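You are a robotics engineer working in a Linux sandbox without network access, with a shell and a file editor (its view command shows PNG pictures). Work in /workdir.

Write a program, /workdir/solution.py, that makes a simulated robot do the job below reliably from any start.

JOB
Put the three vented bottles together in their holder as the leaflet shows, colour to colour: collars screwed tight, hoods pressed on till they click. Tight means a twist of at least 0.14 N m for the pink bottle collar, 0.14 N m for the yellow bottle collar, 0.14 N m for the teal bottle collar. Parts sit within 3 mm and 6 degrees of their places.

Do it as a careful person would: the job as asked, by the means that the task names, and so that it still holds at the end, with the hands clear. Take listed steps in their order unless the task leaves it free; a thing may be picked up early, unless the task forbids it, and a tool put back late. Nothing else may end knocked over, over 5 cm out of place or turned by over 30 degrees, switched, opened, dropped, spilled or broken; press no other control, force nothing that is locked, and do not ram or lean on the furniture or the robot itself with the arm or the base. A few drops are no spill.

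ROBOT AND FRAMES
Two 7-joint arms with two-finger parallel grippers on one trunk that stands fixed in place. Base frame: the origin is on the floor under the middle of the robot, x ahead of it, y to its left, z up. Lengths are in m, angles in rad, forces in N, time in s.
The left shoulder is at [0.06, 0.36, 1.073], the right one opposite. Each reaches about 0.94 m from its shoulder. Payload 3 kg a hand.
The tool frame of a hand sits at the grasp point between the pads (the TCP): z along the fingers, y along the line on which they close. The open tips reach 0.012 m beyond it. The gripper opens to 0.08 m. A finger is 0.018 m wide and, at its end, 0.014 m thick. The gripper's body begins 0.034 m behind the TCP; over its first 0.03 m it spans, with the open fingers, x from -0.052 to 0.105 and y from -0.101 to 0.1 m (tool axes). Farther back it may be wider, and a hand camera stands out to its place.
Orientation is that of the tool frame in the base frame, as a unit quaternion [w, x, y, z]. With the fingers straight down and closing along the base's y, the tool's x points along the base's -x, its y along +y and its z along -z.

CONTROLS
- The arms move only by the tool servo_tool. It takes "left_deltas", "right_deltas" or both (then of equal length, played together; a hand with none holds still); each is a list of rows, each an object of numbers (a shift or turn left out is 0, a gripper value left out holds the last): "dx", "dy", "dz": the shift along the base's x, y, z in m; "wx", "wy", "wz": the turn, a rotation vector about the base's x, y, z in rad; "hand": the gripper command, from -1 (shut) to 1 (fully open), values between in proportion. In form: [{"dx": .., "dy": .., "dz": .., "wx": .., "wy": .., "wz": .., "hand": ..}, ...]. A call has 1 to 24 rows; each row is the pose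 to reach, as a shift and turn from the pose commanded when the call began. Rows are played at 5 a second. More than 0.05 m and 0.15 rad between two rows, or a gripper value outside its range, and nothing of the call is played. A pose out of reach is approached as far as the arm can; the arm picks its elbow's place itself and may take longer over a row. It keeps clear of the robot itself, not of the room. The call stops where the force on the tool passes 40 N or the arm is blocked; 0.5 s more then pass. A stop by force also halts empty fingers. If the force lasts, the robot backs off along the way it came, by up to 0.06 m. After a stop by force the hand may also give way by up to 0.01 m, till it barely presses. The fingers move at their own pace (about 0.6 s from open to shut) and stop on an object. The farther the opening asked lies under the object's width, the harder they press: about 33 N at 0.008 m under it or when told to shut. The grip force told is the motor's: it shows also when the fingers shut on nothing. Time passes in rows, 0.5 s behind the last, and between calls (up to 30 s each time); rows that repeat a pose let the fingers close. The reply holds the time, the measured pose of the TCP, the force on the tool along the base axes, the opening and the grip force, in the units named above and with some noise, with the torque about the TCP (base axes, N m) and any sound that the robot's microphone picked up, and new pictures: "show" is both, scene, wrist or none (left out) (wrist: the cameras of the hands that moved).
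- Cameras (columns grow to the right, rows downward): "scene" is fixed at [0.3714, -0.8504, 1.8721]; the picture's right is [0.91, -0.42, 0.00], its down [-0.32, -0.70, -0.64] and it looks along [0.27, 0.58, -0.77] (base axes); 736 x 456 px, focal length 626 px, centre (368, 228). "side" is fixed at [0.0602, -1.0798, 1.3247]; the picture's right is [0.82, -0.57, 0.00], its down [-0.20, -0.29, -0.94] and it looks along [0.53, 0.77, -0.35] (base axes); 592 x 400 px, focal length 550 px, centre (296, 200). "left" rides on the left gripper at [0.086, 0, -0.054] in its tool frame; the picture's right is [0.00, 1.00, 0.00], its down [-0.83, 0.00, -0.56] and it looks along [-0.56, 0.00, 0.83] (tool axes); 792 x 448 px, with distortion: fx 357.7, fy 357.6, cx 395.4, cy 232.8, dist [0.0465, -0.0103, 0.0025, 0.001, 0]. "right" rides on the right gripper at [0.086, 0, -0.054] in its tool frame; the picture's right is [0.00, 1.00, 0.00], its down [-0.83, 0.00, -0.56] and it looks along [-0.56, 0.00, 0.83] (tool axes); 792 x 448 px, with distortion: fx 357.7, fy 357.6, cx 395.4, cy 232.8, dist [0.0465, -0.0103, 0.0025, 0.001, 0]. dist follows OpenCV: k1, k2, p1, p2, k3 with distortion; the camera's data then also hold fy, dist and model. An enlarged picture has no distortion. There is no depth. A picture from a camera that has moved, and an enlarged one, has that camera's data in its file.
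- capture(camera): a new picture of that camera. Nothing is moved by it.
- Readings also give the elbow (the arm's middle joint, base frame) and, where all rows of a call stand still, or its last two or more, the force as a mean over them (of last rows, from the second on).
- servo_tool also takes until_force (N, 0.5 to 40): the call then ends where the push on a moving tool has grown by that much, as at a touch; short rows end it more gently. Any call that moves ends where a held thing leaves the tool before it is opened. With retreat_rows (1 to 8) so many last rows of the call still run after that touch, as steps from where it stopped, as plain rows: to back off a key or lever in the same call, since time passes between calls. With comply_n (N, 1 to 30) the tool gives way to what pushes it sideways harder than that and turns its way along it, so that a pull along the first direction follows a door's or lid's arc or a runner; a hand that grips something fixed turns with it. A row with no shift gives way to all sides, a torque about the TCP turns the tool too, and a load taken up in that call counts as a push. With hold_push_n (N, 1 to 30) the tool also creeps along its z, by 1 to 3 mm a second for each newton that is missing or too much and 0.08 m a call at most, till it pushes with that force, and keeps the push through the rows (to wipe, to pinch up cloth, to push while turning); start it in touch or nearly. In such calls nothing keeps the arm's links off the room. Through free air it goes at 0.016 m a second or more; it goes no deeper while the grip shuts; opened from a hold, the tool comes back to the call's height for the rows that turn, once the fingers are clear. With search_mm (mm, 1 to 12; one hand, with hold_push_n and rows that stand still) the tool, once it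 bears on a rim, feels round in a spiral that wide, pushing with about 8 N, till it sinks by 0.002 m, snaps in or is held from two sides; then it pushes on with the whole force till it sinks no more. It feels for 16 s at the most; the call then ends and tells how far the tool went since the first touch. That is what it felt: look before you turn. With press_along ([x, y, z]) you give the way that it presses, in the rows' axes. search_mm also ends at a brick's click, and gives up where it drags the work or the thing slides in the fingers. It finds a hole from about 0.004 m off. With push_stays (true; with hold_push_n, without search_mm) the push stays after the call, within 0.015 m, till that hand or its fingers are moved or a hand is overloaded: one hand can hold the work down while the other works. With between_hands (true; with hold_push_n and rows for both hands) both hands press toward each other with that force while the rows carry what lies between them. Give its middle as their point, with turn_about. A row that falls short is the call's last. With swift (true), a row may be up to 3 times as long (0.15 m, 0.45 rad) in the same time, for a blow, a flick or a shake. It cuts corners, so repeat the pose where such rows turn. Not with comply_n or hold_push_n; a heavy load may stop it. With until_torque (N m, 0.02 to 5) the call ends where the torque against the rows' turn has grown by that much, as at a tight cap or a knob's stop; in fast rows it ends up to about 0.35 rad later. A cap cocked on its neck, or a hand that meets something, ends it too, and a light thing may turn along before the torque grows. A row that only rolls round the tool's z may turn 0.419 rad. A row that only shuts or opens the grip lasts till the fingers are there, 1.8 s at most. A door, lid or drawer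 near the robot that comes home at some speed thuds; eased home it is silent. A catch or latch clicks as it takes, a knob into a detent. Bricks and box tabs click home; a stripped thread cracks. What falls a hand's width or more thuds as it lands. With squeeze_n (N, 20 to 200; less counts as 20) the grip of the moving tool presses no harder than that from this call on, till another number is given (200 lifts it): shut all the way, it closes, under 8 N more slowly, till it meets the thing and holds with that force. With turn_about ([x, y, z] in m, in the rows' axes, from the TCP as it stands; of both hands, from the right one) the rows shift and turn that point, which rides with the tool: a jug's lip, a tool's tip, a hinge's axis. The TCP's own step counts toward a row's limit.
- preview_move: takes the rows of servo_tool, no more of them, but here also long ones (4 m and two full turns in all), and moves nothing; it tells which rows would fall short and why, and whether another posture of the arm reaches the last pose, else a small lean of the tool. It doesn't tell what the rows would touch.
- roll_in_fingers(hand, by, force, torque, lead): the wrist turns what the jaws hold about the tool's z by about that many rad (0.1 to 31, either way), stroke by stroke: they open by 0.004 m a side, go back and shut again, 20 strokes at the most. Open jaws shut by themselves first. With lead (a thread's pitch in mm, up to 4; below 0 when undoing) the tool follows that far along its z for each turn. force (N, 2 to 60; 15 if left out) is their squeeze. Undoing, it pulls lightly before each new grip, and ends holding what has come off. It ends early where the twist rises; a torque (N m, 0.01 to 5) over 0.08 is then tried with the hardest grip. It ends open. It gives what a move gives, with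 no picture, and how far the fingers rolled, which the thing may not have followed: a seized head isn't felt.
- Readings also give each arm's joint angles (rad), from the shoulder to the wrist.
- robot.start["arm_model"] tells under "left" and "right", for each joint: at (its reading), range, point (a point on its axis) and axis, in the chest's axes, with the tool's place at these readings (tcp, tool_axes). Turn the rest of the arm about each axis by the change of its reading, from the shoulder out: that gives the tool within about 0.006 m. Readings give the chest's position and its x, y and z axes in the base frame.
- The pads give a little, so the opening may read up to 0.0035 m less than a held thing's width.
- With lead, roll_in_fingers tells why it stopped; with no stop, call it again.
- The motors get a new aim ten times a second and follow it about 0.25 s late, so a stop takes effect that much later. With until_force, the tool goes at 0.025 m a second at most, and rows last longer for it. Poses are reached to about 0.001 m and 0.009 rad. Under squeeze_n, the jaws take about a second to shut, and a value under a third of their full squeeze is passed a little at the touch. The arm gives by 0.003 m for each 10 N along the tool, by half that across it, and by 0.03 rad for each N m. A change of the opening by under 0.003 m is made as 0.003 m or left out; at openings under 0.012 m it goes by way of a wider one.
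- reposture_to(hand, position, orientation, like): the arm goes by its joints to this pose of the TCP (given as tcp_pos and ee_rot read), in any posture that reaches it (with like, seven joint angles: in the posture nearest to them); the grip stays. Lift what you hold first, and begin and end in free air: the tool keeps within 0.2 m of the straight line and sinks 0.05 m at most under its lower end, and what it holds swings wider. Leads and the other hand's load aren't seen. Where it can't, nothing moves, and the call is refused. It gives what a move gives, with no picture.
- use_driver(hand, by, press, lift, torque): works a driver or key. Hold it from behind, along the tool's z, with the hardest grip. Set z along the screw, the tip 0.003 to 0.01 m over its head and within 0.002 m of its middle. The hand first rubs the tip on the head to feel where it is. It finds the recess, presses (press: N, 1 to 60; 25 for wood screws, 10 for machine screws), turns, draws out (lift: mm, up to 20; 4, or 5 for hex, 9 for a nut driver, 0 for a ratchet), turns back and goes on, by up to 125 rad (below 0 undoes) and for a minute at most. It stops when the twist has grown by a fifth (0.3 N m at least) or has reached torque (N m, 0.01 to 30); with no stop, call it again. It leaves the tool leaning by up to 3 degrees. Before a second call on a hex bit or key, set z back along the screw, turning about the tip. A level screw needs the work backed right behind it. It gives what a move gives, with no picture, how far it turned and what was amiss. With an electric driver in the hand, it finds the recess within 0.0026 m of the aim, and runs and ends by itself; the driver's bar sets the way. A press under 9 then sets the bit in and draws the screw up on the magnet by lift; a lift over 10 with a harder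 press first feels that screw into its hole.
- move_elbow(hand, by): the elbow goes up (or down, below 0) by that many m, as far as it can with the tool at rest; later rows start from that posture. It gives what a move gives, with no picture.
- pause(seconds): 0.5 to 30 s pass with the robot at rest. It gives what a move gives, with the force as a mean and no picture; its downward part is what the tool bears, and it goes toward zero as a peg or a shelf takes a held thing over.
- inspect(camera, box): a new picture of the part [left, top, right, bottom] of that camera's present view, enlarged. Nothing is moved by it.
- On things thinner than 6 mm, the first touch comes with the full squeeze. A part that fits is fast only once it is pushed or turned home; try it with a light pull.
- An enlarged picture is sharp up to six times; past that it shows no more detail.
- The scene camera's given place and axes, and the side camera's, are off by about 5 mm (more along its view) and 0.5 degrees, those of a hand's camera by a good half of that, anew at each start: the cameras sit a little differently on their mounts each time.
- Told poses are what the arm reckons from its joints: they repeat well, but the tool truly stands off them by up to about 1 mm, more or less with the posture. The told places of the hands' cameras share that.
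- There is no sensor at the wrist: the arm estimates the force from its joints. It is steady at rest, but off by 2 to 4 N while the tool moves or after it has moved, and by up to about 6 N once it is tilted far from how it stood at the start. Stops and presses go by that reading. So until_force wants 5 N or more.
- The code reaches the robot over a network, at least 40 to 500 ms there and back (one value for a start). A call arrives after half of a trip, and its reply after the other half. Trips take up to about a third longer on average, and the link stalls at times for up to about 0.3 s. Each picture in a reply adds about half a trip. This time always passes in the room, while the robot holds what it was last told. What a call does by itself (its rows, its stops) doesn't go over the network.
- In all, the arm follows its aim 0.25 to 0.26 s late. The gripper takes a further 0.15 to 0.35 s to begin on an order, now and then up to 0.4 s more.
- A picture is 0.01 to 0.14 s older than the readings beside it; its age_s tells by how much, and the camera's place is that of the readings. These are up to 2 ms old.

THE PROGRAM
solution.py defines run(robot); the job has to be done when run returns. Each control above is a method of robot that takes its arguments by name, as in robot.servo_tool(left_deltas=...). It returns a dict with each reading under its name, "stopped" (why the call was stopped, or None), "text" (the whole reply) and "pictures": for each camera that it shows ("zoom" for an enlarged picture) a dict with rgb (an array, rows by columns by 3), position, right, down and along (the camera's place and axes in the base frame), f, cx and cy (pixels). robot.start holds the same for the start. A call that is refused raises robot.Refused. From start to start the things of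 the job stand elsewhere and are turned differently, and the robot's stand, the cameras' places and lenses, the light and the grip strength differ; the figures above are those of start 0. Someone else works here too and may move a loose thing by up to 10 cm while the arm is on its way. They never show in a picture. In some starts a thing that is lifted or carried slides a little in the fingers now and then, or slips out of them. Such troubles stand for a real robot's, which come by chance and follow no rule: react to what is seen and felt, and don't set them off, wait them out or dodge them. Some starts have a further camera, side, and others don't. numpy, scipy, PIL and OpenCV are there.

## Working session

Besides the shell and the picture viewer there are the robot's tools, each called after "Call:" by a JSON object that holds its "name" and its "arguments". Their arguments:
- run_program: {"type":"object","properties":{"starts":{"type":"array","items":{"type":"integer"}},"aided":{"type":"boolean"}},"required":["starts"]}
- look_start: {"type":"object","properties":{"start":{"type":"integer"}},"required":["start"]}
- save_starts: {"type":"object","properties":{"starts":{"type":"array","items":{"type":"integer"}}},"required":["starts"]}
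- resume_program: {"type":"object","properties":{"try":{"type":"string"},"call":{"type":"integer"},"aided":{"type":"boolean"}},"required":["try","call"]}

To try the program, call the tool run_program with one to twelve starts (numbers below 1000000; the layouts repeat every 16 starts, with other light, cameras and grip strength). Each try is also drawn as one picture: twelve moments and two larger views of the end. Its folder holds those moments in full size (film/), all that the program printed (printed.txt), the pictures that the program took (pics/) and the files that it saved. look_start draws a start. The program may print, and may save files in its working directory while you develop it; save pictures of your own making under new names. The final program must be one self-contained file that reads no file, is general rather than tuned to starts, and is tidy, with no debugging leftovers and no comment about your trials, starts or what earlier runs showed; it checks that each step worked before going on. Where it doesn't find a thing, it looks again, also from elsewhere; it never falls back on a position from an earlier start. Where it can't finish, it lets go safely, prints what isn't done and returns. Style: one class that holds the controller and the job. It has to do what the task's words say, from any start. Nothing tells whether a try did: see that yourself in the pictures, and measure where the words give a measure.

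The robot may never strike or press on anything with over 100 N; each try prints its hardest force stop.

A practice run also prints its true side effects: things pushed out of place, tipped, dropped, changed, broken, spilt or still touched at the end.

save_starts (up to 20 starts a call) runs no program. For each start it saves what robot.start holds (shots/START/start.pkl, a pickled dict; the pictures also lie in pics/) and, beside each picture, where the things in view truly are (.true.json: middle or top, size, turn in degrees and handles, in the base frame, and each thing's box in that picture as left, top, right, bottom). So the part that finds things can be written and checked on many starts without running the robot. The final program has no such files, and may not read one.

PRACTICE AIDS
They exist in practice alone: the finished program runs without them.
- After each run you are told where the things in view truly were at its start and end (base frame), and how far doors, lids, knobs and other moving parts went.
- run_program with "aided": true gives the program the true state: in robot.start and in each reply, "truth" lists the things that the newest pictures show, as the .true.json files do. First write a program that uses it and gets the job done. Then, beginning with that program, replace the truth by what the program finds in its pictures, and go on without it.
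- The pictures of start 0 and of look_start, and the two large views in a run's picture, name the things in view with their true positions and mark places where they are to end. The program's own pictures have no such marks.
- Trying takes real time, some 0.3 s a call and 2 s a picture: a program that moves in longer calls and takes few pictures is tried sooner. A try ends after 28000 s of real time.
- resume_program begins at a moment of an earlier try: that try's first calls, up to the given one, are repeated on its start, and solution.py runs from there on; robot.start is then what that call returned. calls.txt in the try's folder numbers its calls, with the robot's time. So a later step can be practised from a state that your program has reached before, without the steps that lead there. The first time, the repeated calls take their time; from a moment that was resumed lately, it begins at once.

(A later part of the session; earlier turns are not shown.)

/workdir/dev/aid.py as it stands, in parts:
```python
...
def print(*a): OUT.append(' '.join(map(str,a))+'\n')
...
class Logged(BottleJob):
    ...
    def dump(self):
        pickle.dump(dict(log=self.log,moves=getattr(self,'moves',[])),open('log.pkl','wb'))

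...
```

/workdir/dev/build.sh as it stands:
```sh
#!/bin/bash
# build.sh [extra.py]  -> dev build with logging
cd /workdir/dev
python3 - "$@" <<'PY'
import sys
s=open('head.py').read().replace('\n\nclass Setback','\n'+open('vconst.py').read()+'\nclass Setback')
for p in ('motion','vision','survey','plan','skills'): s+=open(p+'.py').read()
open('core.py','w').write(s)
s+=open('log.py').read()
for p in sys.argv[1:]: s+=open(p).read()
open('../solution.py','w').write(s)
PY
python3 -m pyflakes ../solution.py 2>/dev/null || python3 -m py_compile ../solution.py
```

Call:
{"name": "run_program", "arguments": {"starts": [0], "aided": true}}

```text
start 0: the program ran to its end; ended at 1 s after 3 calls; force stops 0; side effects: none; picture: runs/024_start0/film.png
truly, at the start (base frame, m): bamboo bottle holder middle [0.782, 0.043, 0.758], turned -90.0 degrees; pink vented bottle middle [0.752, 0.283, 0.787], turned -90.0 degrees; blue vent tube middle [0.677, -0.192, 0.78], turned -87.0 degrees; latex teat middle [0.682, -0.267, 0.761], turned -87.0 degrees; yellow vented bottle middle [0.837, 0.283, 0.787], turned -90.0 degrees; blue vent tube middle [0.762, -0.187, 0.78], turned -87.0 degrees; latex teat middle [0.767, -0.262, 0.761], turned -87.0 degrees; teal vented bottle middle [0.667, 0.283, 0.787], turned -90.0 degrees; blue vent tube middle [0.847, -0.182, 0.78], turned -87.0 degrees; latex teat middle [0.851, -0.257, 0.761], turned -87.0 degrees; pink bottle collar middle [0.856, -0.335, 0.755], turned -132.0 degrees; pink bottle hood middle [0.837, 0.376, 0.762], turned -135.0 degrees; yellow bottle collar middle [0.686, -0.345, 0.755], turned -132.0 degrees; yellow bottle hood middle [0.752, 0.376, 0.762], turned -135.0 degrees; teal bottle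 collar middle [0.771, -0.34, 0.755], turned -132.0 degrees; teal bottle hood middle [0.667, 0.376, 0.762], turned -135.0 degrees
truly, at the end (base frame, m): bamboo bottle holder middle [0.782, 0.043, 0.758], turned -90.0 degrees; pink vented bottle middle [0.752, 0.283, 0.787], turned -90.0 degrees; blue vent tube middle [0.677, -0.192, 0.78], turned -87.0 degrees; latex teat middle [0.682, -0.267, 0.761], turned -87.0 degrees; yellow vented bottle middle [0.837, 0.283, 0.787], turned -90.0 degrees; blue vent tube middle [0.762, -0.187, 0.78], turned -87.0 degrees; latex teat middle [0.767, -0.262, 0.761], turned -87.0 degrees; teal vented bottle middle [0.667, 0.283, 0.787], turned -90.0 degrees; blue vent tube middle [0.847, -0.182, 0.78], turned -87.0 degrees; latex teat middle [0.851, -0.257, 0.761], turned -87.0 degrees; pink bottle collar middle [0.856, -0.335, 0.755], turned -132.0 degrees; pink bottle hood middle [0.837, 0.376, 0.762], turned -135.0 degrees; yellow bottle collar middle [0.686, -0.345, 0.755], turned -132.0 degrees; yellow bottle hood middle [0.752, 0.376, 0.762], turned -135.0 degrees; teal bottle collar middle [0.771, -0.34, 0.755], turned -132.0 degrees; teal bottle hood middle [0.667, 0.376, 0.762], turned -135.0 degrees
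{'stopped': None, 'pictures': {}}
right hand would fall short: row 4, 5 (row 4: the arm is stretched; short by 0.398 m and 3.962 rad; another posture of the arm reaches the last pose)
{'stopped': None, 'pictures': {}}
left hand would fall short: row 6 (row 6: joint 2, 5 at its end (1 is at the shoulder); short by 0.163 m and 0.017 rad; no clear posture reaches the last pose from here; it does with the tool turned by [0.07, -0.035, 0.244] rad about the base axes)
{'stopped': None, 'every row is in reach': '', 'pictures': {}}
every row is in reach
CRASH
```

```bash
cd /workdir/dev; awk '$2>1509 && $2<1519' ../runs/023_start0/calls.txt | cut -c1-200; awk '$2>236 && $2<257' ../runs/023_start1/calls.txt | cut -c1-200; sed -n '/^\[221\]/,/^\[267\]/p' ../runs/023_start1/out.txt | cut -c1-150
cat > x_save.py <<'EOF'

def run(robot):
    s=dict(robot.start); print(s['clock']); pickle.dump({k:v for k,v in s.items()},open('start.pkl','wb'))
EOF
./build.sh x_save.py
```

```text
741 1510.1 s servo_tool
742 1510.2 s capture
743 1511.3 s servo_tool
744 1512.2 s servo_tool
745 1513.1 s servo_tool
746 1514.0 s servo_tool
747 1515.2 s servo_tool
748 1516.7 s servo_tool
148 237.1 s servo_tool
149 242.5 s servo_tool
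150 246.4 s servo_tool
151 247.2 s servo_tool
152 248.0 s servo_tool
153 248.8 s servo_tool
154 254.0 s servo_tool
155 255.3 s servo_tool
156 256.1 s servo_tool
[221] guess d(23.9 -57.6 25.3) lean1.589 det1.00 s0.85/1.00 err(-0.3 -0.6 -0.5) tt90 at=[0.6704 0.372  0.7693] like=1.4468
[221] plan teal bottle [0.67  0.372 0.769] lean1.59 c1000.0
[221] right teal bottle left c4.4 yaw-1.22 tilt0.35 h0.040 d0.004 -> 0 yaw-3.60 tilt-1.24 z0.781
[236] pinch F[0.6, 0.0, 2.5] z0.7727 o0.0504 g20.5 
[247] again miss=[ 0.0003 -0.0002  0.1517] trace=2.9999
[248] again miss=[ 0.0004 -0.0002  0.1498] trace=2.9999
[248] SETBACK why=the arm fell short
[255] !! left [0.6428, 0.0369, 0.9994] 0.0624 ['heard: thud'] 
[267] guess d(6.1 60.0 22.5) lean1.442 det1.00 s0.90/1.00 err(-1.2 -1.3 2.0) tt83 at=[0.6921 0.005  0.7665] like=1.2893
```

Call:
{"name": "resume_program", "arguments": {"try": "runs/023_start0", "call": 370, "aided": true}}

```text
start 0: the program ran to its end; ended at 591 s after 0 calls; force stops 0; side effects: wj collar1 is still touched; picture: runs/025_start0/film.png
truly, at the start (base frame, m): bamboo bottle holder middle [0.782, 0.043, 0.758], turned -90.0 degrees; pink vented bottle middle [0.752, 0.283, 0.787], turned -90.0 degrees; blue vent tube middle [0.677, -0.192, 0.78], turned -87.0 degrees; latex teat middle [0.682, -0.267, 0.761], turned -87.0 degrees; yellow vented bottle middle [0.837, 0.283, 0.787], turned -90.0 degrees; blue vent tube middle [0.762, -0.187, 0.78], turned -87.0 degrees; latex teat middle [0.767, -0.262, 0.761], turned -87.0 degrees; teal vented bottle middle [0.667, 0.283, 0.787], turned -90.0 degrees; blue vent tube middle [0.847, -0.182, 0.78], turned -87.0 degrees; latex teat middle [0.851, -0.257, 0.761], turned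 -87.0 degrees; pink bottle collar middle [0.856, -0.335, 0.755], turned -132.0 degrees; pink bottle hood middle [0.837, 0.376, 0.762], turned -135.0 degrees; yellow bottle collar middle [0.686, -0.345, 0.755], turned -132.0 degrees; yellow bottle hood middle [0.752, 0.376, 0.762], turned -135.0 degrees; teal bottle collar middle [0.771, -0.34, 0.755], turned -132.0 degrees; teal bottle hood middle [0.667, 0.376, 0.762], turned -135.0 degrees
truly, at the end (base frame, m): bamboo bottle holder middle [0.782, 0.043, 0.758], turned -90.0 degrees; pink vented bottle middle [0.793, 0.133, 0.791], turned -89.0 degrees; blue vent tube middle [0.793, 0.133, 0.816], turned -68.0 degrees; latex teat middle [0.794, 0.132, 0.853], turned -78.0 degrees; yellow vented bottle middle [0.793, 0.043, 0.791], turned -87.0 degrees; blue vent tube middle [0.793, -0.046, 0.816], turned -103.0 degrees; latex teat middle [0.792, -0.047, 0.853], turned -117.0 degrees; teal vented bottle middle [0.793, -0.046, 0.791], turned -132.0 degrees; blue vent tube middle [0.793, 0.042, 0.816], turned -66.0 degrees; latex teat middle [0.793, 0.042, 0.853], turned -55.0 degrees; pink bottle collar middle [0.853, -0.339, 0.755], turned -132.0 degrees; pink bottle hood middle [0.837, 0.376, 0.762], turned -135.0 degrees; yellow bottle collar middle [0.774, 0.03, 0.926], turned -46.0 degrees; yellow bottle hood middle [0.752, 0.376, 0.762], turned -135.0 degrees; teal bottle collar middle [0.793, -0.046, 0.836], turned 101.0 degrees; teal bottle hood middle [0.667, 0.376, 0.762], turned -135.0 degrees
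590.6
```

```bash
cd /workdir; ls; ls dev; wc -l dev/{head,vconst,motion,vision,survey,plan,skills}.py; cat dev/build.sh; ls runs | tail -30
```

```text
__pycache__
dev
pics
runs
shots
solution.py
start0
aid.py
base.py
build.sh
colstat.py
colstat2.py
core.py
drops.py
ed.py
exp1.py
head.py
log.py
mkresume.py
motion.py
movers.py
moves.py
off.py
old
plan.py
rep.py
rep.sh
show.py
skills.py
survey.py
t_any.py
t_cal.py
t_cone.py
t_d.py
t_draw.py
t_draw2.py
t_draw3.py
t_find.py
t_h.py
t_h2.py
t_h3.py
t_held.py
t_plan.py
t_prof.py
t_prof2.py
t_seat.py
t_v.py
util.py
v1
vconst.py
vision.py
x_draw.py
x_drop.py
x_inject.py
x_prev.py
x_probe.py
x_res.py
x_save.py
   94 dev/head.py
   32 dev/vconst.py
  115 dev/motion.py
  309 dev/vision.py
  315 dev/survey.py
  286 dev/plan.py
  379 dev/skills.py
 1530 total
#!/bin/bash
# build.sh [extra.py]  -> dev build with logging
cd /workdir/dev
python3 - "$@" <<'PY'
import sys
s=open('head.py').read().replace('\n\nclass Setback','\n'+open('vconst.py').read()+'\nclass Setback')
for p in ('motion','vision','survey','plan','skills'): s+=open(p+'.py').read()
open('core.py','w').write(s)
s+=open('log.py').read()
for p in sys.argv[1:]: s+=open(p).read()
open('../solution.py','w').write(s)
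PY
python3 -m pyflakes ../solution.py 2>/dev/null || python3 -m py_compile ../solution.py
014_start0
015_start5
016_start3
017_start3
018_start3
019_start3
020_start17
020_start20
020_start22
020_start23
020_start24
020_start25
020_start26
020_start27
021_start0
021_start1
021_start2
021_start3
022_start22
022_start23
022_start24
022_start25
022_start26
022_start3
023_start0
023_start1
023_start2
023_start3
024_start0
025_start0
```

```bash
cd /workdir/dev; cat head.py vconst.py motion.py
```

```text
"""Assemble three vented bottles in their holder, in the order of the leaflet."""
from contextlib import suppress
from functools import cache
from itertools import islice, permutations, product
from types import SimpleNamespace as Record

import cv2
import numpy as np
from scipy.optimize import least_squares
from scipy.spatial.transform import Rotation

HANDS = ("left", "right")
SIDE = {"left": 1.0, "right": -1.0}
COLOURS = ("pink", "yellow", "teal")
STEPS = ("bottle", "vent", "teat", "collar", "hood")
LAID_ON = ("vent", "teat")
UP = np.array([0.0, 0.0, 1.0])

# The arm: shoulder to wrist at full stretch, and the wrist's offsets from the TCP.
ARM_LENGTH, WRIST_BACK, WRIST_ASIDE = 0.719, 0.207, 0.088
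# Turn of the hand from the line shoulder-TCP that the last joint allows with a margin.
YAW_RANGE = {"left": (-3.3, 1.6), "right": (-1.6, 3.3)}
TILTS = np.radians([0, 5, 10, -10, 15, 20, -20, 25, 30, -30, 35, 40, -40, 45, -45, 50, -50, 55, -55, 60, -60])
# A hand's camera in tool axes, and the direction in which it sees best past the fingers.
CAMERA_AT, CAMERA_AIM = np.array([0.086, 0.0, -0.054]), np.array([-0.47, 0.0, 0.883])

# Furniture of the job; heights count from the table top.
TABLE = 0.74
HOLDER_SIZE, HOLDER_TOP = (0.105, 0.275), 0.036
WELL_PITCH, WELL_BACK, DOT_FRONT = 0.09, 0.012, 0.035
TRAYS = ((("vent", "teat", "collar"), (0.268, 0.238)), (("bottle", "hood"), (0.268, 0.198)))
TRAY_FLOOR, TRAY_RIM = 0.004, 0.014
RACK_SIZE, RACK_TOP, RACK_PLATE, RACK_PITCH = (0.25, 0.056), 0.057, 0.004, 0.085
LEAFLET_BACK, LEAFLET_WIDTH = 0.14, 0.46
TRAVEL = 0.195

# Each part is round; its origin is the middle of the face that it stands on.
# seat: height of the origin in the holder; entry: way down over what is there already;
# middle: height of its coloured patch; bulk: stacked cylinders (radius, bottom, top);
# grip: height of the pads' contact; gap: jaw opening to approach with;
# held: openings that mean it is in the jaws; pinches: other places to take it (height, radius);
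# rights: leans, in degrees, from which it settles upright; rests: leans at which it can lie.
PARTS = {
    "bottle": Record(seat=0.008, entry=0.028, middle=0.058, bulk=((0.026, 0.0, 0.074), (0.02, 0.074, 0.086)),
                     grip=0.080, gap=0.058, held=(0.035, 0.043), squeeze=30, rights=(0,), rests=(90,),
                     pinches=((0.058, 0.0255), (0.04, 0.0255), (0.08, 0.021), (0.02, 0.0255))),
    "vent": Record(seat=0.094, entry=0.048, middle=-0.002,
                   bulk=((0.004, -0.048, 0.0), (0.0196, -0.005, 0.002), (0.009, 0.0, 0.0135)),
                   grip=0.011, gap=0.034, held=(0.014, 0.021), squeeze=25, rights=(), rests=(72, 90, 137),
                   pinches=((-0.018, 0.006), (-0.03, 0.006), (0.012, 0.01), (-0.042, 0.006))),
    "teat": Record(seat=0.096, entry=0.014, middle=0.011,
                   bulk=((0.0195, 0.0, 0.003), (0.016, 0.0, 0.018), (0.006, 0.0, 0.034)),
                   grip=0.029, gap=0.028, held=(0.003, 0.013), squeeze=20, rights=(0, 10, 20, 30, 40), rests=(118,),
                   pinches=((0.031, 0.008), (0.027, 0.011), (0.023, 0.014), (0.018, 0.016), (0.012, 0.018),
                            (0.004, 0.0195))),
    "collar": Record(seat=0.089, entry=0.041, middle=0.0105, bulk=((0.0255, 0.0, 0.021),),
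                     grip=0.010, gap=0.062, held=(0.046, 0.054), squeeze=30, rights=(0, 10, 20, 30, 40), rests=(87,),
                     pinches=((0.009, 0.0255), (0.014, 0.0255), (0.005, 0.0255))),
    "hood": Record(seat=0.1025, entry=0.028, middle=0.016, bulk=((0.025, 0.0, 0.036),),
                   grip=0.012, gap=0.063, held=(0.043, 0.053), squeeze=20, rights=(0, 10, 20, 30, 38), rests=(122,),
                   pinches=((0.009, 0.025), (0.016, 0.025))),
}
# How far a collar runs down its thread, in m and in rad.
COLLAR_TRAVEL, COLLAR_TURN = 0.004, 9.2
# How often the job turns to one part before it gives that part up.
TRIES = 24
# The cost of a plan that can't be carried out.
NO_WAY = 1e3


class Setback(Exception):
    """A step did not work out as expected; the job looks again and retries."""


class BottleJob:
    """The robot's controller and the job."""

    def __init__(self, robot):
        self.robot = robot
        self.readings = dict(robot.start)
        self.aim = {hand: self.pose(hand) for hand in HANDS}
        self.shoulder = {hand: np.array(robot.start["arm_model"][hand]["point"][0])
                         + robot.start["chest position"] for hand in HANDS}
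        self.gains = {hand: np.ones(3, np.float32) for hand in HANDS}
        self.mounts = {hand: np.zeros(6) for hand in HANDS}
        self.clicked = self.fell = False
        self.busy, self.load = HANDS[0], None
        self.bad_poses = []
        self.holder = self.layout = None
        self.slots = {}
        self.trays = []
        self.rack = None
        self.parts = []

# Colours, once a picture is balanced on the table top: soft boxes of hue, saturation and
# least brightness. The boxes for GLARE catch what strong light has washed out.
TABLE_TINT = np.array([0.86, 1.0, 0.865])
LIT, GLARE, ANY_HUE = (15, 35), (215, 230), (-2, -1, 400, 401)
CREAM = ((24, 32, 58, 72), (0.08, 0.14, 0.34, 0.41), LIT)
TINTS = {
    "pink": [((305, 320, 356, 365), (0.14, 0.26, 0.7, 0.8), LIT), ((290, 305, 356, 365), (0.06, 0.12, 1, 2), GLARE)],
    "yellow": [((33, 38, 60, 68), (0.57, 0.65, 1, 2), LIT), ((40.5, 43, 60, 68), (0.33, 0.45, 1, 2), LIT),
               ((40, 43, 62, 70), (0.22, 0.28, 1, 2), GLARE)],
    "teal": [((155, 167, 184, 191), (0.22, 0.34, 1, 2), LIT)],
    "blue": [((184, 194, 224, 232), (0.16, 0.3, 1, 2), LIT), ((174, 180, 224, 232), (0.05, 0.11, 0.3, 0.36), GLARE)],
    "cream": [CREAM],
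    "pale": [CREAM, (ANY_HUE, (-2, -1, 0.14, 0.2), GLARE)],
    "table": [((72, 88, 145, 160), (0.06, 0.1, 0.24, 0.3), LIT)],
    "glass": [(ANY_HUE, (-2, -1, 0.09, 0.13), (70, 100))],
}
# Outlines of the round parts as convex pieces, each a list of (radius, height).
PROFILES = {
    "dot": [[(0.010, 0.0)]],
    "bottle": [[(0.023, 0.0), (0.025, 0.003), (0.0253, 0.066), (0.021, 0.074)], [(0.02, 0.074), (0.02, 0.086)]],
    "vent": [[(0.0196, 0.0), (0.0196, 0.0018)], [(0.0087, 0.0018), (0.0087, 0.0128)]],
    "tube": [[(0.0037, -0.048), (0.0037, 0.0)], [(0.0155, -0.0055), (0.0155, 0.0)]],
    "teat": [[(0.0195, 0.0), (0.0195, 0.002)],
             [(0.016, 0.002), (0.016, 0.009), (0.0137, 0.015), (0.0088, 0.020)],
             [(0.0055, 0.020), (0.0055, 0.0306), (0.002, 0.033)]],
    "collar": [[(0.0252, 0.0), (0.0254, 0.015), (0.0245, 0.016)], [(0.0215, 0.016), (0.0215, 0.0207)]],
    "hood": [[(0.0247, 0.0), (0.0249, 0.019), (0.0239, 0.025), (0.022, 0.030), (0.015, 0.034), (0.008, 0.036)]],
}
BAND = [(0.0257, 0.0518), (0.0257, 0.065)]

# The open ends of hollow parts: radius, height and the way along the axis that they face.
MOUTHS = {"collar": ((0.016, 0.0207, 1), (0.0203, 0.0, -1)), "hood": ((0.0224, 0.0, -1),)}
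    # ------------------------------------------------------------------ motion

    @staticmethod
    def attitude(yaw, tilt=0.0):
        """Tool axes for level jaws: fingers down, leaning forward by tilt, turned by yaw."""
        c, s, ct, st = np.cos(yaw), np.sin(yaw), np.cos(tilt), np.sin(tilt)
        return np.array([[-c * ct, -s, c * st], [-s * ct, c, s * st], [-st, 0.0, -ct]])

    def pose(self, hand):
        w, x, y, z = self.readings[hand + "_ee_rot"]
        return np.array(self.readings[hand + "_tcp_pos"]), Rotation.from_quat([x, y, z, w]).as_matrix()

    def opening(self, hand):
        return self.readings[hand + "_opening"]

    def bearing(self, hand, point):
        return np.arctan2(point[1] - self.shoulder[hand][1], point[0] - self.shoulder[hand][0])

    def unwind(self, hand, point, yaw):
        """The same yaw, counted so that it lies in the last joint's range."""
        middle = self.bearing(hand, point) + np.mean(YAW_RANGE[hand])
        return middle + (yaw - middle + np.pi) % (2 * np.pi) - np.pi

    def angles(self, hand):
        """Yaw and tilt of the commanded pose."""
        point, axes = self.aim[hand]
        return self.unwind(hand, point, np.arctan2(-axes[0, 1], axes[1, 1])), np.arctan2(-axes[2, 0], -axes[2, 2])

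    def rows(self, hand, poses):
        point, axes = self.aim[hand]
        deltas = [np.r_[p - point, Rotation.from_matrix(r @ axes.T).as_rotvec()] for p, r in poses]
        return [dict(zip(("dx", "dy", "dz", "wx", "wy", "wz"), delta.tolist())) for delta in deltas]

    def servo(self, hand, poses, gap=None, **options):
        """Play one call through the given poses and keep track of the commanded pose."""
        rows = self.rows(hand, poses)
        if gap is not None:
            rows = [dict(row, hand=gap / 0.04 - 1) for row in rows]
        try:
            reply = self.robot.servo_tool(**{hand + "_deltas": rows}, **options)
        except self.robot.Refused as refusal:
            raise Setback(str(refusal)) from refusal
        self.readings.update(reply)
        self.clicked |= "snap" in reply["text"]
        measured, asked = self.pose(hand), poses[-1]
        miss = measured[0] - asked[0]
        twist = Rotation.from_matrix(measured[1] @ asked[1].T).as_rotvec()
        if reply["stopped"] or "hold_push_n" in options or np.linalg.norm(np.r_[miss, twist / 8]) > 0.004:
            self.aim[hand] = measured
        else:
            self.aim[hand] = asked[0] + 0.3 * miss, Rotation.from_rotvec(0.3 * twist).as_matrix() @ asked[1]
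        return reply

    def move(self, hand, *goals, gap=None, step=0.04, **options):
        """Go in straight lines through goals (point, yaw, tilt); returns why it stopped, if it did."""
        here = np.r_[self.aim[hand][0], self.angles(hand), 0.0]
        here[5] = np.arcsin(self.aim[hand][1][2, 1])
        poses = []
        for point, yaw, tilt in goals:
            there = np.r_[point, yaw, tilt, 0.0]
            count = int(max(np.linalg.norm((there - here)[:3]) / step, np.abs(there - here)[3:].sum() / 0.14)) + 1
            for x, y, z, turn, lean, roll in np.linspace(here, there, count + 1)[1:]:
                rolled = Rotation.from_rotvec(roll * np.array([np.cos(turn), np.sin(turn), 0.0])).as_matrix()
                poses.append((np.array([x, y, z]), rolled @ self.attitude(turn, lean)))
            here = there
        for first in range(0, len(poses), 24):
            stopped = self.servo(hand, poses[first:first + 24], gap, **options)["stopped"]
            if stopped:
                return stopped
        return None

    def arrive(self, hand, *goals, **options):
        """Move through goals; a last one that is blocked or out of reach is noted as a bad pose."""
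        point, wanted = goals[-1][0], self.attitude(*goals[-1][1:])
        for way in (goals, goals[-1:]):
            stopped = self.move(hand, *way, **options)
            if stopped:
                break
            there, axes = self.pose(hand)
            if np.linalg.norm(there - point) < 0.004 and np.trace(axes.T @ wanted) > 2.996:
                return
            self.note("again", miss=there - point, trace=np.trace(axes.T @ wanted))
        self.bad_poses.append((hand, point, wanted))
        raise Setback(stopped or "the arm fell short")

    def shift(self, hand, by, **options):
        return self.move(hand, (self.aim[hand][0] + by, *self.angles(hand)), **options)

    def travel(self, hand, point, yaw, tilt, gap=None):
        """Rise to the travel height, cross over and come down to the pose."""
        start, (yaw0, tilt0) = self.aim[hand][0], self.angles(hand)
        height = TABLE + TRAVEL + 0.07 * max(abs(tilt) - 0.3, abs(tilt0) - 0.3, 0)
        goals = []
        if np.linalg.norm((point - start)[:2]) > 0.02 or abs(yaw - yaw0) + abs(tilt - tilt0) > 0.1:
            if start[2] < height - 0.01:
                goals.append((np.r_[start[:2], height], yaw0, tilt0))
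            if point[2] < height - 0.01:
                goals.append((np.r_[point[:2], height], yaw, tilt))
        stopped = self.move(hand, *goals, (point, yaw, tilt), gap=gap)
        if stopped:
            raise Setback(stopped)

    def jaws(self, hand, gap, **options):
        return self.servo(hand, [self.aim[hand]], gap, **options)

    def park(self, hand):
        """Take the hand out of the other's way."""
        point = np.r_[self.shoulder[hand][:2] + [0.36, 0.08 * SIDE[hand]], TABLE + 0.3]
        if np.linalg.norm(self.aim[hand][0] - point) > 0.03:
            self.travel(hand, point, 0.0, 0.0)

    def take_turn(self, hand):
        self.busy = hand
        self.park(HANDS[1 - HANDS.index(hand)])
```

```bash
cd /workdir/dev; cat vision.py
```

```text
    # ---------------------------------------------------------------- pictures

    def look(self, hand):
        """Take a picture with a hand's camera."""
        reply = self.robot.capture(camera=hand)
        self.readings.update(reply)
        return self.read_view(hand, reply["pictures"][hand])

    def read_view(self, hand, picture):
        """Balance a picture's colours, and note its camera and where the fingers hide it."""
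        rgb = cv2.GaussianBlur(picture["rgb"].astype(np.float32), (0, 0), 0.7) + 0.5
        logs = np.log(rgb[::4, ::4].reshape(-1, 3))
        green = logs[:, 1] - logs[:, ::2].mean(axis=1)
        table = ((green > 0.08) & (green < 0.3) & (np.abs(logs[:, 0] - logs[:, 2]) < 0.4)
                 & (logs[:, 1] > np.log(50)) & (logs[:, 1] < np.log(240)))
        if table.mean() > 0.08:
            tint = np.exp(np.median(logs[table] - logs[table, 1:2], axis=0))
            self.gains[hand] = (TABLE_TINT / tint).astype(np.float32)
        balanced = rgb * self.gains[hand]
        burnt = (rgb.min(axis=2) > 210) & (np.ptp(rgb, axis=2) < np.ptp(balanced, axis=2))
        rgb = np.where(burnt[..., None], rgb, balanced)
        view = Record(hand=hand, tool=self.pose(hand), rgb=rgb, hsv=cv2.cvtColor(rgb, cv2.COLOR_RGB2HSV), maps={},
                      told=(np.array(picture["position"]),
                            np.array([picture[name] for name in ("right", "down", "along")]).T),
                      focal=np.array([picture["f"], picture.get("fy", picture["f"])]),
                      centre=np.array([picture["cx"], picture["cy"]]),
                      dist=np.array(picture.get("dist", np.zeros(5))),
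                      clear=np.zeros(rgb.shape[:2], np.float32))
        self.mount(view, self.mounts[hand])
        view.clear[2:-2, 2:-2] = 1
        point, axes = view.tool
        for side in (-1, 1):
            finger = np.array([(x, side * (self.opening(hand) / 2 + y), z) for x in (-0.0095, 0.0095)
                               for z, inner, outer in ((0.012, 0, 0.015), (-0.01, 0, 0.018), (-0.036, 0.012, 0.042))
                               for y in (inner, outer)])
            pixels = self.project(view, point + finger @ axes.T)
            cv2.fillConvexPoly(view.clear, cv2.convexHull(pixels.astype(np.int32)), 0)
        return view

    @staticmethod
    def mount(view, error):
        """Place a view's camera, given how far it is shifted and turned on its mount."""
        origin, axes = view.told
        view.origin, view.axes = origin + axes @ error[:3], axes @ Rotation.from_rotvec(error[3:]).as_matrix()

    @staticmethod
    def project(view, points):
        local = (points - view.origin) @ view.axes
        x, y = np.moveaxis(np.clip(local[..., :2] / np.maximum(local[..., 2:], 0.01), -1.6, 1.6), -1, 0)
        k1, k2, p1, p2, k3 = view.dist
        square = x * x + y * y
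        scale = 1 + square * (k1 + square * (k2 + square * k3))
        return view.centre + view.focal * np.stack(
            [x * scale + 2 * p1 * x * y + p2 * (square + 2 * x * x),
             y * scale + 2 * p2 * x * y + p1 * (square + 2 * y * y)], axis=-1)

    @staticmethod
    def cast(view, pixels, height):
        """Where the rays through pixels meet a level plane."""
        plain = cv2.undistortPoints(((pixels - view.centre) / view.focal)[:, None], np.eye(3), view.dist)[:, 0]
        rays = np.c_[plain, np.ones(len(plain))] @ view.axes.T
        return view.origin + rays * (height - view.origin[2]) / np.minimum(rays[:, 2:], -0.05)

    @staticmethod
    def sample(image, pixels):
        return cv2.remap(image, np.atleast_3d(pixels - 0.5).astype(np.float32), None, cv2.INTER_LINEAR)

    def tint_maps(self, view, tint):
        """How well each pixel fits a colour, from 0 to 1; for cream also with the glare added."""
        if tint == "tray":
            return [1 - self.tint_maps(view, "table")[0]]
        names = ("cream", "pale") if tint == "cream" else (tint,)
        hue, saturation, value = np.moveaxis(view.hsv, -1, 0)
        for name in names:
            if name not in view.maps:
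                view.maps[name] = np.max(
                    [np.interp(hue, hues, (0, 1, 1, 0)) * np.interp(saturation, saturations, (0, 1, 1, 0))
                     * np.interp(value, values, (0, 1)) for hues, saturations, values in TINTS[name]],
                    axis=0).astype(np.float32)
        return [view.maps[name] for name in names]

    # ------------------------------------------------------------ model fitting

    @staticmethod
    def frame(axis):
        """Axes whose z is the given direction."""
        across = np.cross(np.eye(3)[np.argmin(np.abs(axis))], axis)
        across /= np.linalg.norm(across)
        return np.array([across, np.cross(axis, across), axis]).T

    @staticmethod
    def lathe(profile, turns=np.linspace(0, 2 * np.pi, 48, endpoint=False)):
        return np.concatenate([np.c_[r * np.cos(turns), r * np.sin(turns), np.full(len(turns), z)]
                               for r, z in profile])

    @staticmethod
    def tint_of(thing):
        return {"vent": "blue", "teat": "cream", "tray": "tray"}.get(thing.kind, thing.colour)

    def loops(self, view, thing):
        """The closed outlines that a thing shows in a view, each with its colour."""
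        tint, loops = self.tint_of(thing), []
        if thing.kind == "tray":
            solids = [np.array([(x * (thing.size[0] / 2 - a), y * (thing.size[1] / 2 - b), z)
                                for x in (-1, 1) for y in (-1, 1) for a, b in ((0, 0.008), (0.008, 0))
                                for z in (0, TRAY_RIM)])]
        else:
            solids = [self.lathe(piece) for piece in PROFILES[thing.kind]]
        if thing.kind == "vent" and thing.bare:
            solids += [self.lathe(piece) for piece in PROFILES["tube"]]
        if thing.kind == "hood" and thing.well:
            drop = PARTS["hood"].seat - PARTS["collar"].seat + COLLAR_TRAVEL
            solids.append(self.lathe(PROFILES["collar"][0]) - drop * UP)
        if thing.kind == "bottle":
            x, y, _ = (view.origin - thing.at) @ thing.axes
            half = np.arccos(min(BAND[0][0] / np.hypot(x, y), 0.9))
            turns = np.arctan2(y, x) + np.linspace(-half, half, 25)
            band = np.r_[self.lathe(BAND[:1], turns), self.lathe(BAND[1:], turns[::-1])]
            loops, tint = [(thing.at + band @ thing.axes.T, tint)], "glass"
        for solid in solids:
            points = thing.at + solid @ thing.axes.T
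            hull = cv2.convexHull(self.project(view, points).astype(np.float32), returnPoints=False)
            loops.append((points[hull[:, 0]], tint))
        return loops

    def outline(self, view, thing):
        """Points along a thing's outer outline, with their pixels, outward normals and colour."""
        loops = [(points, self.project(view, points), tint) for points, tint in self.loops(view, thing)]
        for points, pixels, tint in loops:
            edges = np.roll(pixels, -1, axis=0) - pixels
            lengths = np.linalg.norm(edges, axis=1) + 1e-9
            ends = np.cumsum(lengths)
            marks = np.arange(0.5, ends[-1], max(3.0, ends[-1] / 150))
            index = np.searchsorted(ends, marks)
            share = (1 - (ends[index] - marks) / lengths[index])[:, None]
            spots = points[index] * (1 - share) + np.roll(points, -1, axis=0)[index] * share
            sense = np.sign(cv2.contourArea(pixels.astype(np.float32), oriented=True))
            normals = sense * edges[index, ::-1] * (1, -1) / lengths[index, None]
            places = self.project(view, spots)
            outer = np.ones(len(spots), bool)
            for _, other, other_tint in loops:
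                if other is not pixels and other_tint == tint:
                    contour = other.astype(np.float32)
                    outer &= np.array([cv2.pointPolygonTest(contour, place.tolist(), False) < 0
                                       for place in places + 1.5 * normals], bool)
            if outer.any():
                yield spots[outer], places[outer], normals[outer], tint

    def edges(self, view, places, normals, tint, reach, ringed=False):
        """Along each normal, the distance to where the colour ends; NaN where it doesn't.

        A ringed patch ends where it turns dark, not at the far side of its ring."""
        offsets = np.arange(-reach - 3, reach + 3.1, 0.5)
        lines = places[:, None] + offsets[:, None] * normals[:, None]
        clear = self.sample(view.clear, lines) > 0.99
        sides = np.array([[1, 1, 1, 1, 1, 0, 0, 0, -1, -1, -1, -1, -1]], np.float32) / 5
        step = np.max([cv2.filter2D(self.sample(match, lines), -1, sides)
                       for match in self.tint_maps(view, tint)], axis=0)
        step *= cv2.erode(clear.astype(np.float32), np.ones_like(sides, np.uint8)) * (np.abs(offsets) <= reach)
        slope = np.gradient(self.sample(view.rgb, lines), axis=1)
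        slope = np.linalg.norm(np.minimum(slope, 0) if ringed else slope, axis=2)
        best = np.argmax(step * np.sqrt(slope) * np.exp(-0.5 * (offsets / reach) ** 2), axis=1)
        found = offsets[best]
        for _ in range(3):
            weights = slope ** 3 * np.exp(-0.5 * ((offsets - found[:, None]) / 1.2) ** 2) + 1e-9
            found = weights @ offsets / weights.sum(axis=1)
        found[step[np.arange(len(best)), best] < 0.35] = np.nan
        return found, clear[:, np.abs(offsets) <= 3].all(axis=1)

    def behind_rack(self, view, points):
        """Which of the points the rack's plate hides from a view."""
        if self.rack is None:
            return np.zeros(len(points), bool)
        share = (TABLE + RACK_TOP - RACK_PLATE / 2 - points[:, 2:]) / (view.origin[2] - points[:, 2:])
        crossing = (points + share * (view.origin - points) - self.rack.at) @ self.rack.axes
        return (share[:, 0] > 0.01) & (np.abs(crossing[:, :2]) < np.divide(RACK_SIZE, 2) + 0.003).all(axis=1)

    def fit(self, views, thing, freedom, reach=12):
        """A copy of the thing, moved till its outline lies on the edges seen.

        Each row of freedom is a shift, a turn and a squash between the jaws that it may undergo,
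        sized as likely. The copy tells how much of its outline is in view (seen) and how much
        of that lies on an edge (support)."""
        first, thing = thing, Record(**vars(thing))
        jaw = views[0].tool[1][:, 1]
        amounts = np.zeros(len(freedom))
        thing.seen = thing.support = 0.0
        for width in np.geomspace(reach, 2.5, 5).round():
            rows, misses, main, seen = [], [], [], []
            for view in views:
                for spots, places, normals, tint in self.outline(view, thing):
                    found, clear = self.edges(view, places, normals, tint, width, thing.kind == "dot")
                    shifted = self.project(view, spots[:, None] + 1e-4 * np.eye(3))
                    pull, arms = np.einsum("nij,nj->ni", shifted - places[:, None], normals) / 1e-4, spots - thing.at
                    rows.append(np.c_[pull, np.cross(arms, pull), (pull @ jaw) * (arms @ jaw)] @ freedom.T)
                    hidden = self.behind_rack(view, spots)
                    misses.append(np.where(hidden, np.nan, found))
                    main.append(np.full(len(found), tint != "glass"))
                    seen.append(clear & ~hidden)
            if not rows:
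                return thing
            rows, misses, main, seen = map(np.concatenate, (rows, misses, main, seen))
            valid, change = np.isfinite(misses), np.zeros(len(freedom))
            for scale in np.geomspace(width / 2, max(width / 8, 0.5), 4):
                weighted = rows[valid].T * 0.2 / (1 + ((misses - rows @ change)[valid] / scale) ** 2)
                change = np.linalg.solve(weighted @ rows[valid] + np.eye(len(freedom)),
                                         weighted @ misses[valid] - amounts)
            amounts += change
            motion = amounts @ freedom
            thing.at = first.at + motion[:3]
            thing.axes = ((np.eye(3) + motion[6] * np.outer(jaw, jaw))
                          @ Rotation.from_rotvec(motion[3:6]).as_matrix() @ first.axes)
        on_edge = np.abs(np.where(valid, misses - rows @ change, 9)) < 1.3
        thing.seen = (main & seen).sum() / max(main.sum(), 1)
        thing.support = (main & seen & on_edge).sum() / max((main & seen).sum(), 10)
        return thing

    @staticmethod
    def freedom(level=0.0, height=0.0, lean=0.0, spin=0.0, squash=0.0):
        """The likely shifts and turns along the base's axes, as rows for fit."""
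        sizes = np.array([level, level, height, lean, lean, spin, squash])
        return np.diag(sizes)[sizes > 0]

    @staticmethod
    def thing(kind, colour, at, axes=np.eye(3)):
        """A thing at a pose. well: the stack that it is on; fast: it is home there;
        bare: it is held or lies, so that all of it shows; astray: its place is in doubt."""
        return Record(kind=kind, colour=colour, at=np.array(at, float), axes=axes,
                      well=None, fast=False, bare=False, astray=False, clicked=False, turned=0.0, tries=0)

    def blobs(self, view, tint, known=()):
        """Middle and area, in pixels, of each patch of a colour outside the known things."""
        free, moments = view.clear.copy(), []
        for thing in known:
            for points, loop_tint in self.loops(view, thing):
                if loop_tint == tint:
                    contour = self.project(view, points).astype(np.int32)
                    cv2.polylines(cv2.fillPoly(free, [contour], 0), [contour], True, 0, 7)
        for match in self.tint_maps(view, tint):
            mask = (match * free > 0.5).astype(np.uint8)
            for operation in (cv2.MORPH_OPEN, cv2.MORPH_CLOSE):
                mask = cv2.morphologyEx(mask, operation, np.ones((3, 3), np.uint8))
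            moments += map(cv2.moments, cv2.findContours(mask, cv2.RETR_EXTERNAL, cv2.CHAIN_APPROX_SIMPLE)[0])
        return [(np.array([m["m10"], m["m01"]]) / m["m00"] + 0.5, m["m00"]) for m in moments if m["m00"] > 60]

    def lay_on(self, view, thing, middle):
        """Slide a thing level till its coloured patch is centred on a pixel; returns its area."""
        height = thing.at[2] + 0.02
        thing.at[:2] = self.cast(view, middle[None], height)[0, :2]
        for _ in range(3):
            loops = [self.project(view, points) for points, tint in self.loops(view, thing) if tint != "glass"]
            moments = max((cv2.moments(loop.astype(np.float32)) for loop in loops), key=lambda m: m["m00"])
            centre = np.array([moments["m10"], moments["m01"]]) / max(moments["m00"], 1e-6)
            there, here = self.cast(view, np.array([middle, centre]), height)
            thing.at += there - here
        return moments["m00"]

    def likeness(self, views, thing):
        """A fit's support, with what its outline can't tell: the dark of an open end, the edge of glass."""
        cues = []
        for view in views:
            for radius, height, facing in MOUTHS.get(thing.kind, ()):
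                if facing * thing.axes[:, 2] @ (view.origin - thing.at) > 0.05:
                    rings = [thing.at + self.lathe([(radius + step, height)]) @ thing.axes.T for step in (-0.0015, 0.0015)]
                    inner, outer = self.sample(view.hsv, self.project(view, np.array(rings)))[..., 2]
                    cues.append(np.mean(outer > 1.2 * inner) - 0.35)
            for _, places, normals, tint in self.outline(view, thing) if thing.kind == "bottle" else ():
                if tint == "glass":
                    across = self.sample(view.rgb, places[:, None] + np.c_[[-2.5, -1, 1, 2.5]] * normals[:, None])
                    steps = np.abs(np.log((across[:, 2:] + 1) / (across[:, :2] + 1))).max(axis=(1, 2))
                    cues.append(np.mean(steps > 0.1) - 0.5)
        return thing.support * np.sqrt(thing.seen) + 0.6 * sum(cues) / len(views)

    def sightings(self, view, models):
        """For each patch of the models' colour, the upright model that explains it."""
        found = []
        for middle, area in self.blobs(view, self.tint_of(models[0])):
            fits = []
            for model in models:
                guess = self.thing(model.kind, model.colour, model.at)
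                if (0.3 < area / max(self.lay_on(view, guess, middle), 1) < 2.2
                        and np.linalg.norm(guess.at - view.origin) < 0.65
                        and (guess.kind == "dot" or self.in_workspace(guess.at))):
                    fits.append(self.fit([view], guess, self.freedom(0.015, 0.0015), 10))
            best = max(fits, key=lambda guess: self.likeness([view], guess), default=None)
            if best and best.support > 0.55 and best.seen > 0.5:
                found.append(best)
        return found

    def fit_any_way(self, views, part, patch):
        """The pose, turned any way round, in which a part with its coloured patch there best explains the views."""
        middle, toward = PARTS[part.kind].middle, np.mean([view.origin for view in views], axis=0) - patch

        def fit(centre, axis, reach):
            model = self.thing(part.kind, part.colour, centre - middle * axis, self.frame(axis))
            model.bare = True
            found = self.fit(views, model, self.freedom(0.008, 0.008, 0.2, 0.2), reach)
            found.likeness = self.likeness(views, found) - (self.body(found)[:, 2].min() < TABLE - 0.008)
            return found

        fits = []
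        for lean in np.linspace(0, np.pi, 7):
            for heading in np.linspace(0, 2 * np.pi, max(round(10 * np.sin(lean)), 1), endpoint=False):
                axis = np.array([np.cos(heading) * np.sin(lean), np.sin(heading) * np.sin(lean), np.cos(lean)])
                outward = toward - axis * (axis @ toward)
                fits.append(fit(patch - 0.018 * (part.kind == "bottle") * outward / np.linalg.norm(outward), axis, 14))
        best = sorted(fits, key=lambda found: -found.likeness)[:4]
        return max((fit(found.at + middle * found.axes[:, 2], way * found.axes[:, 2], 8)
                    for found in best for way in (1, -1)), key=lambda found: found.likeness)
```

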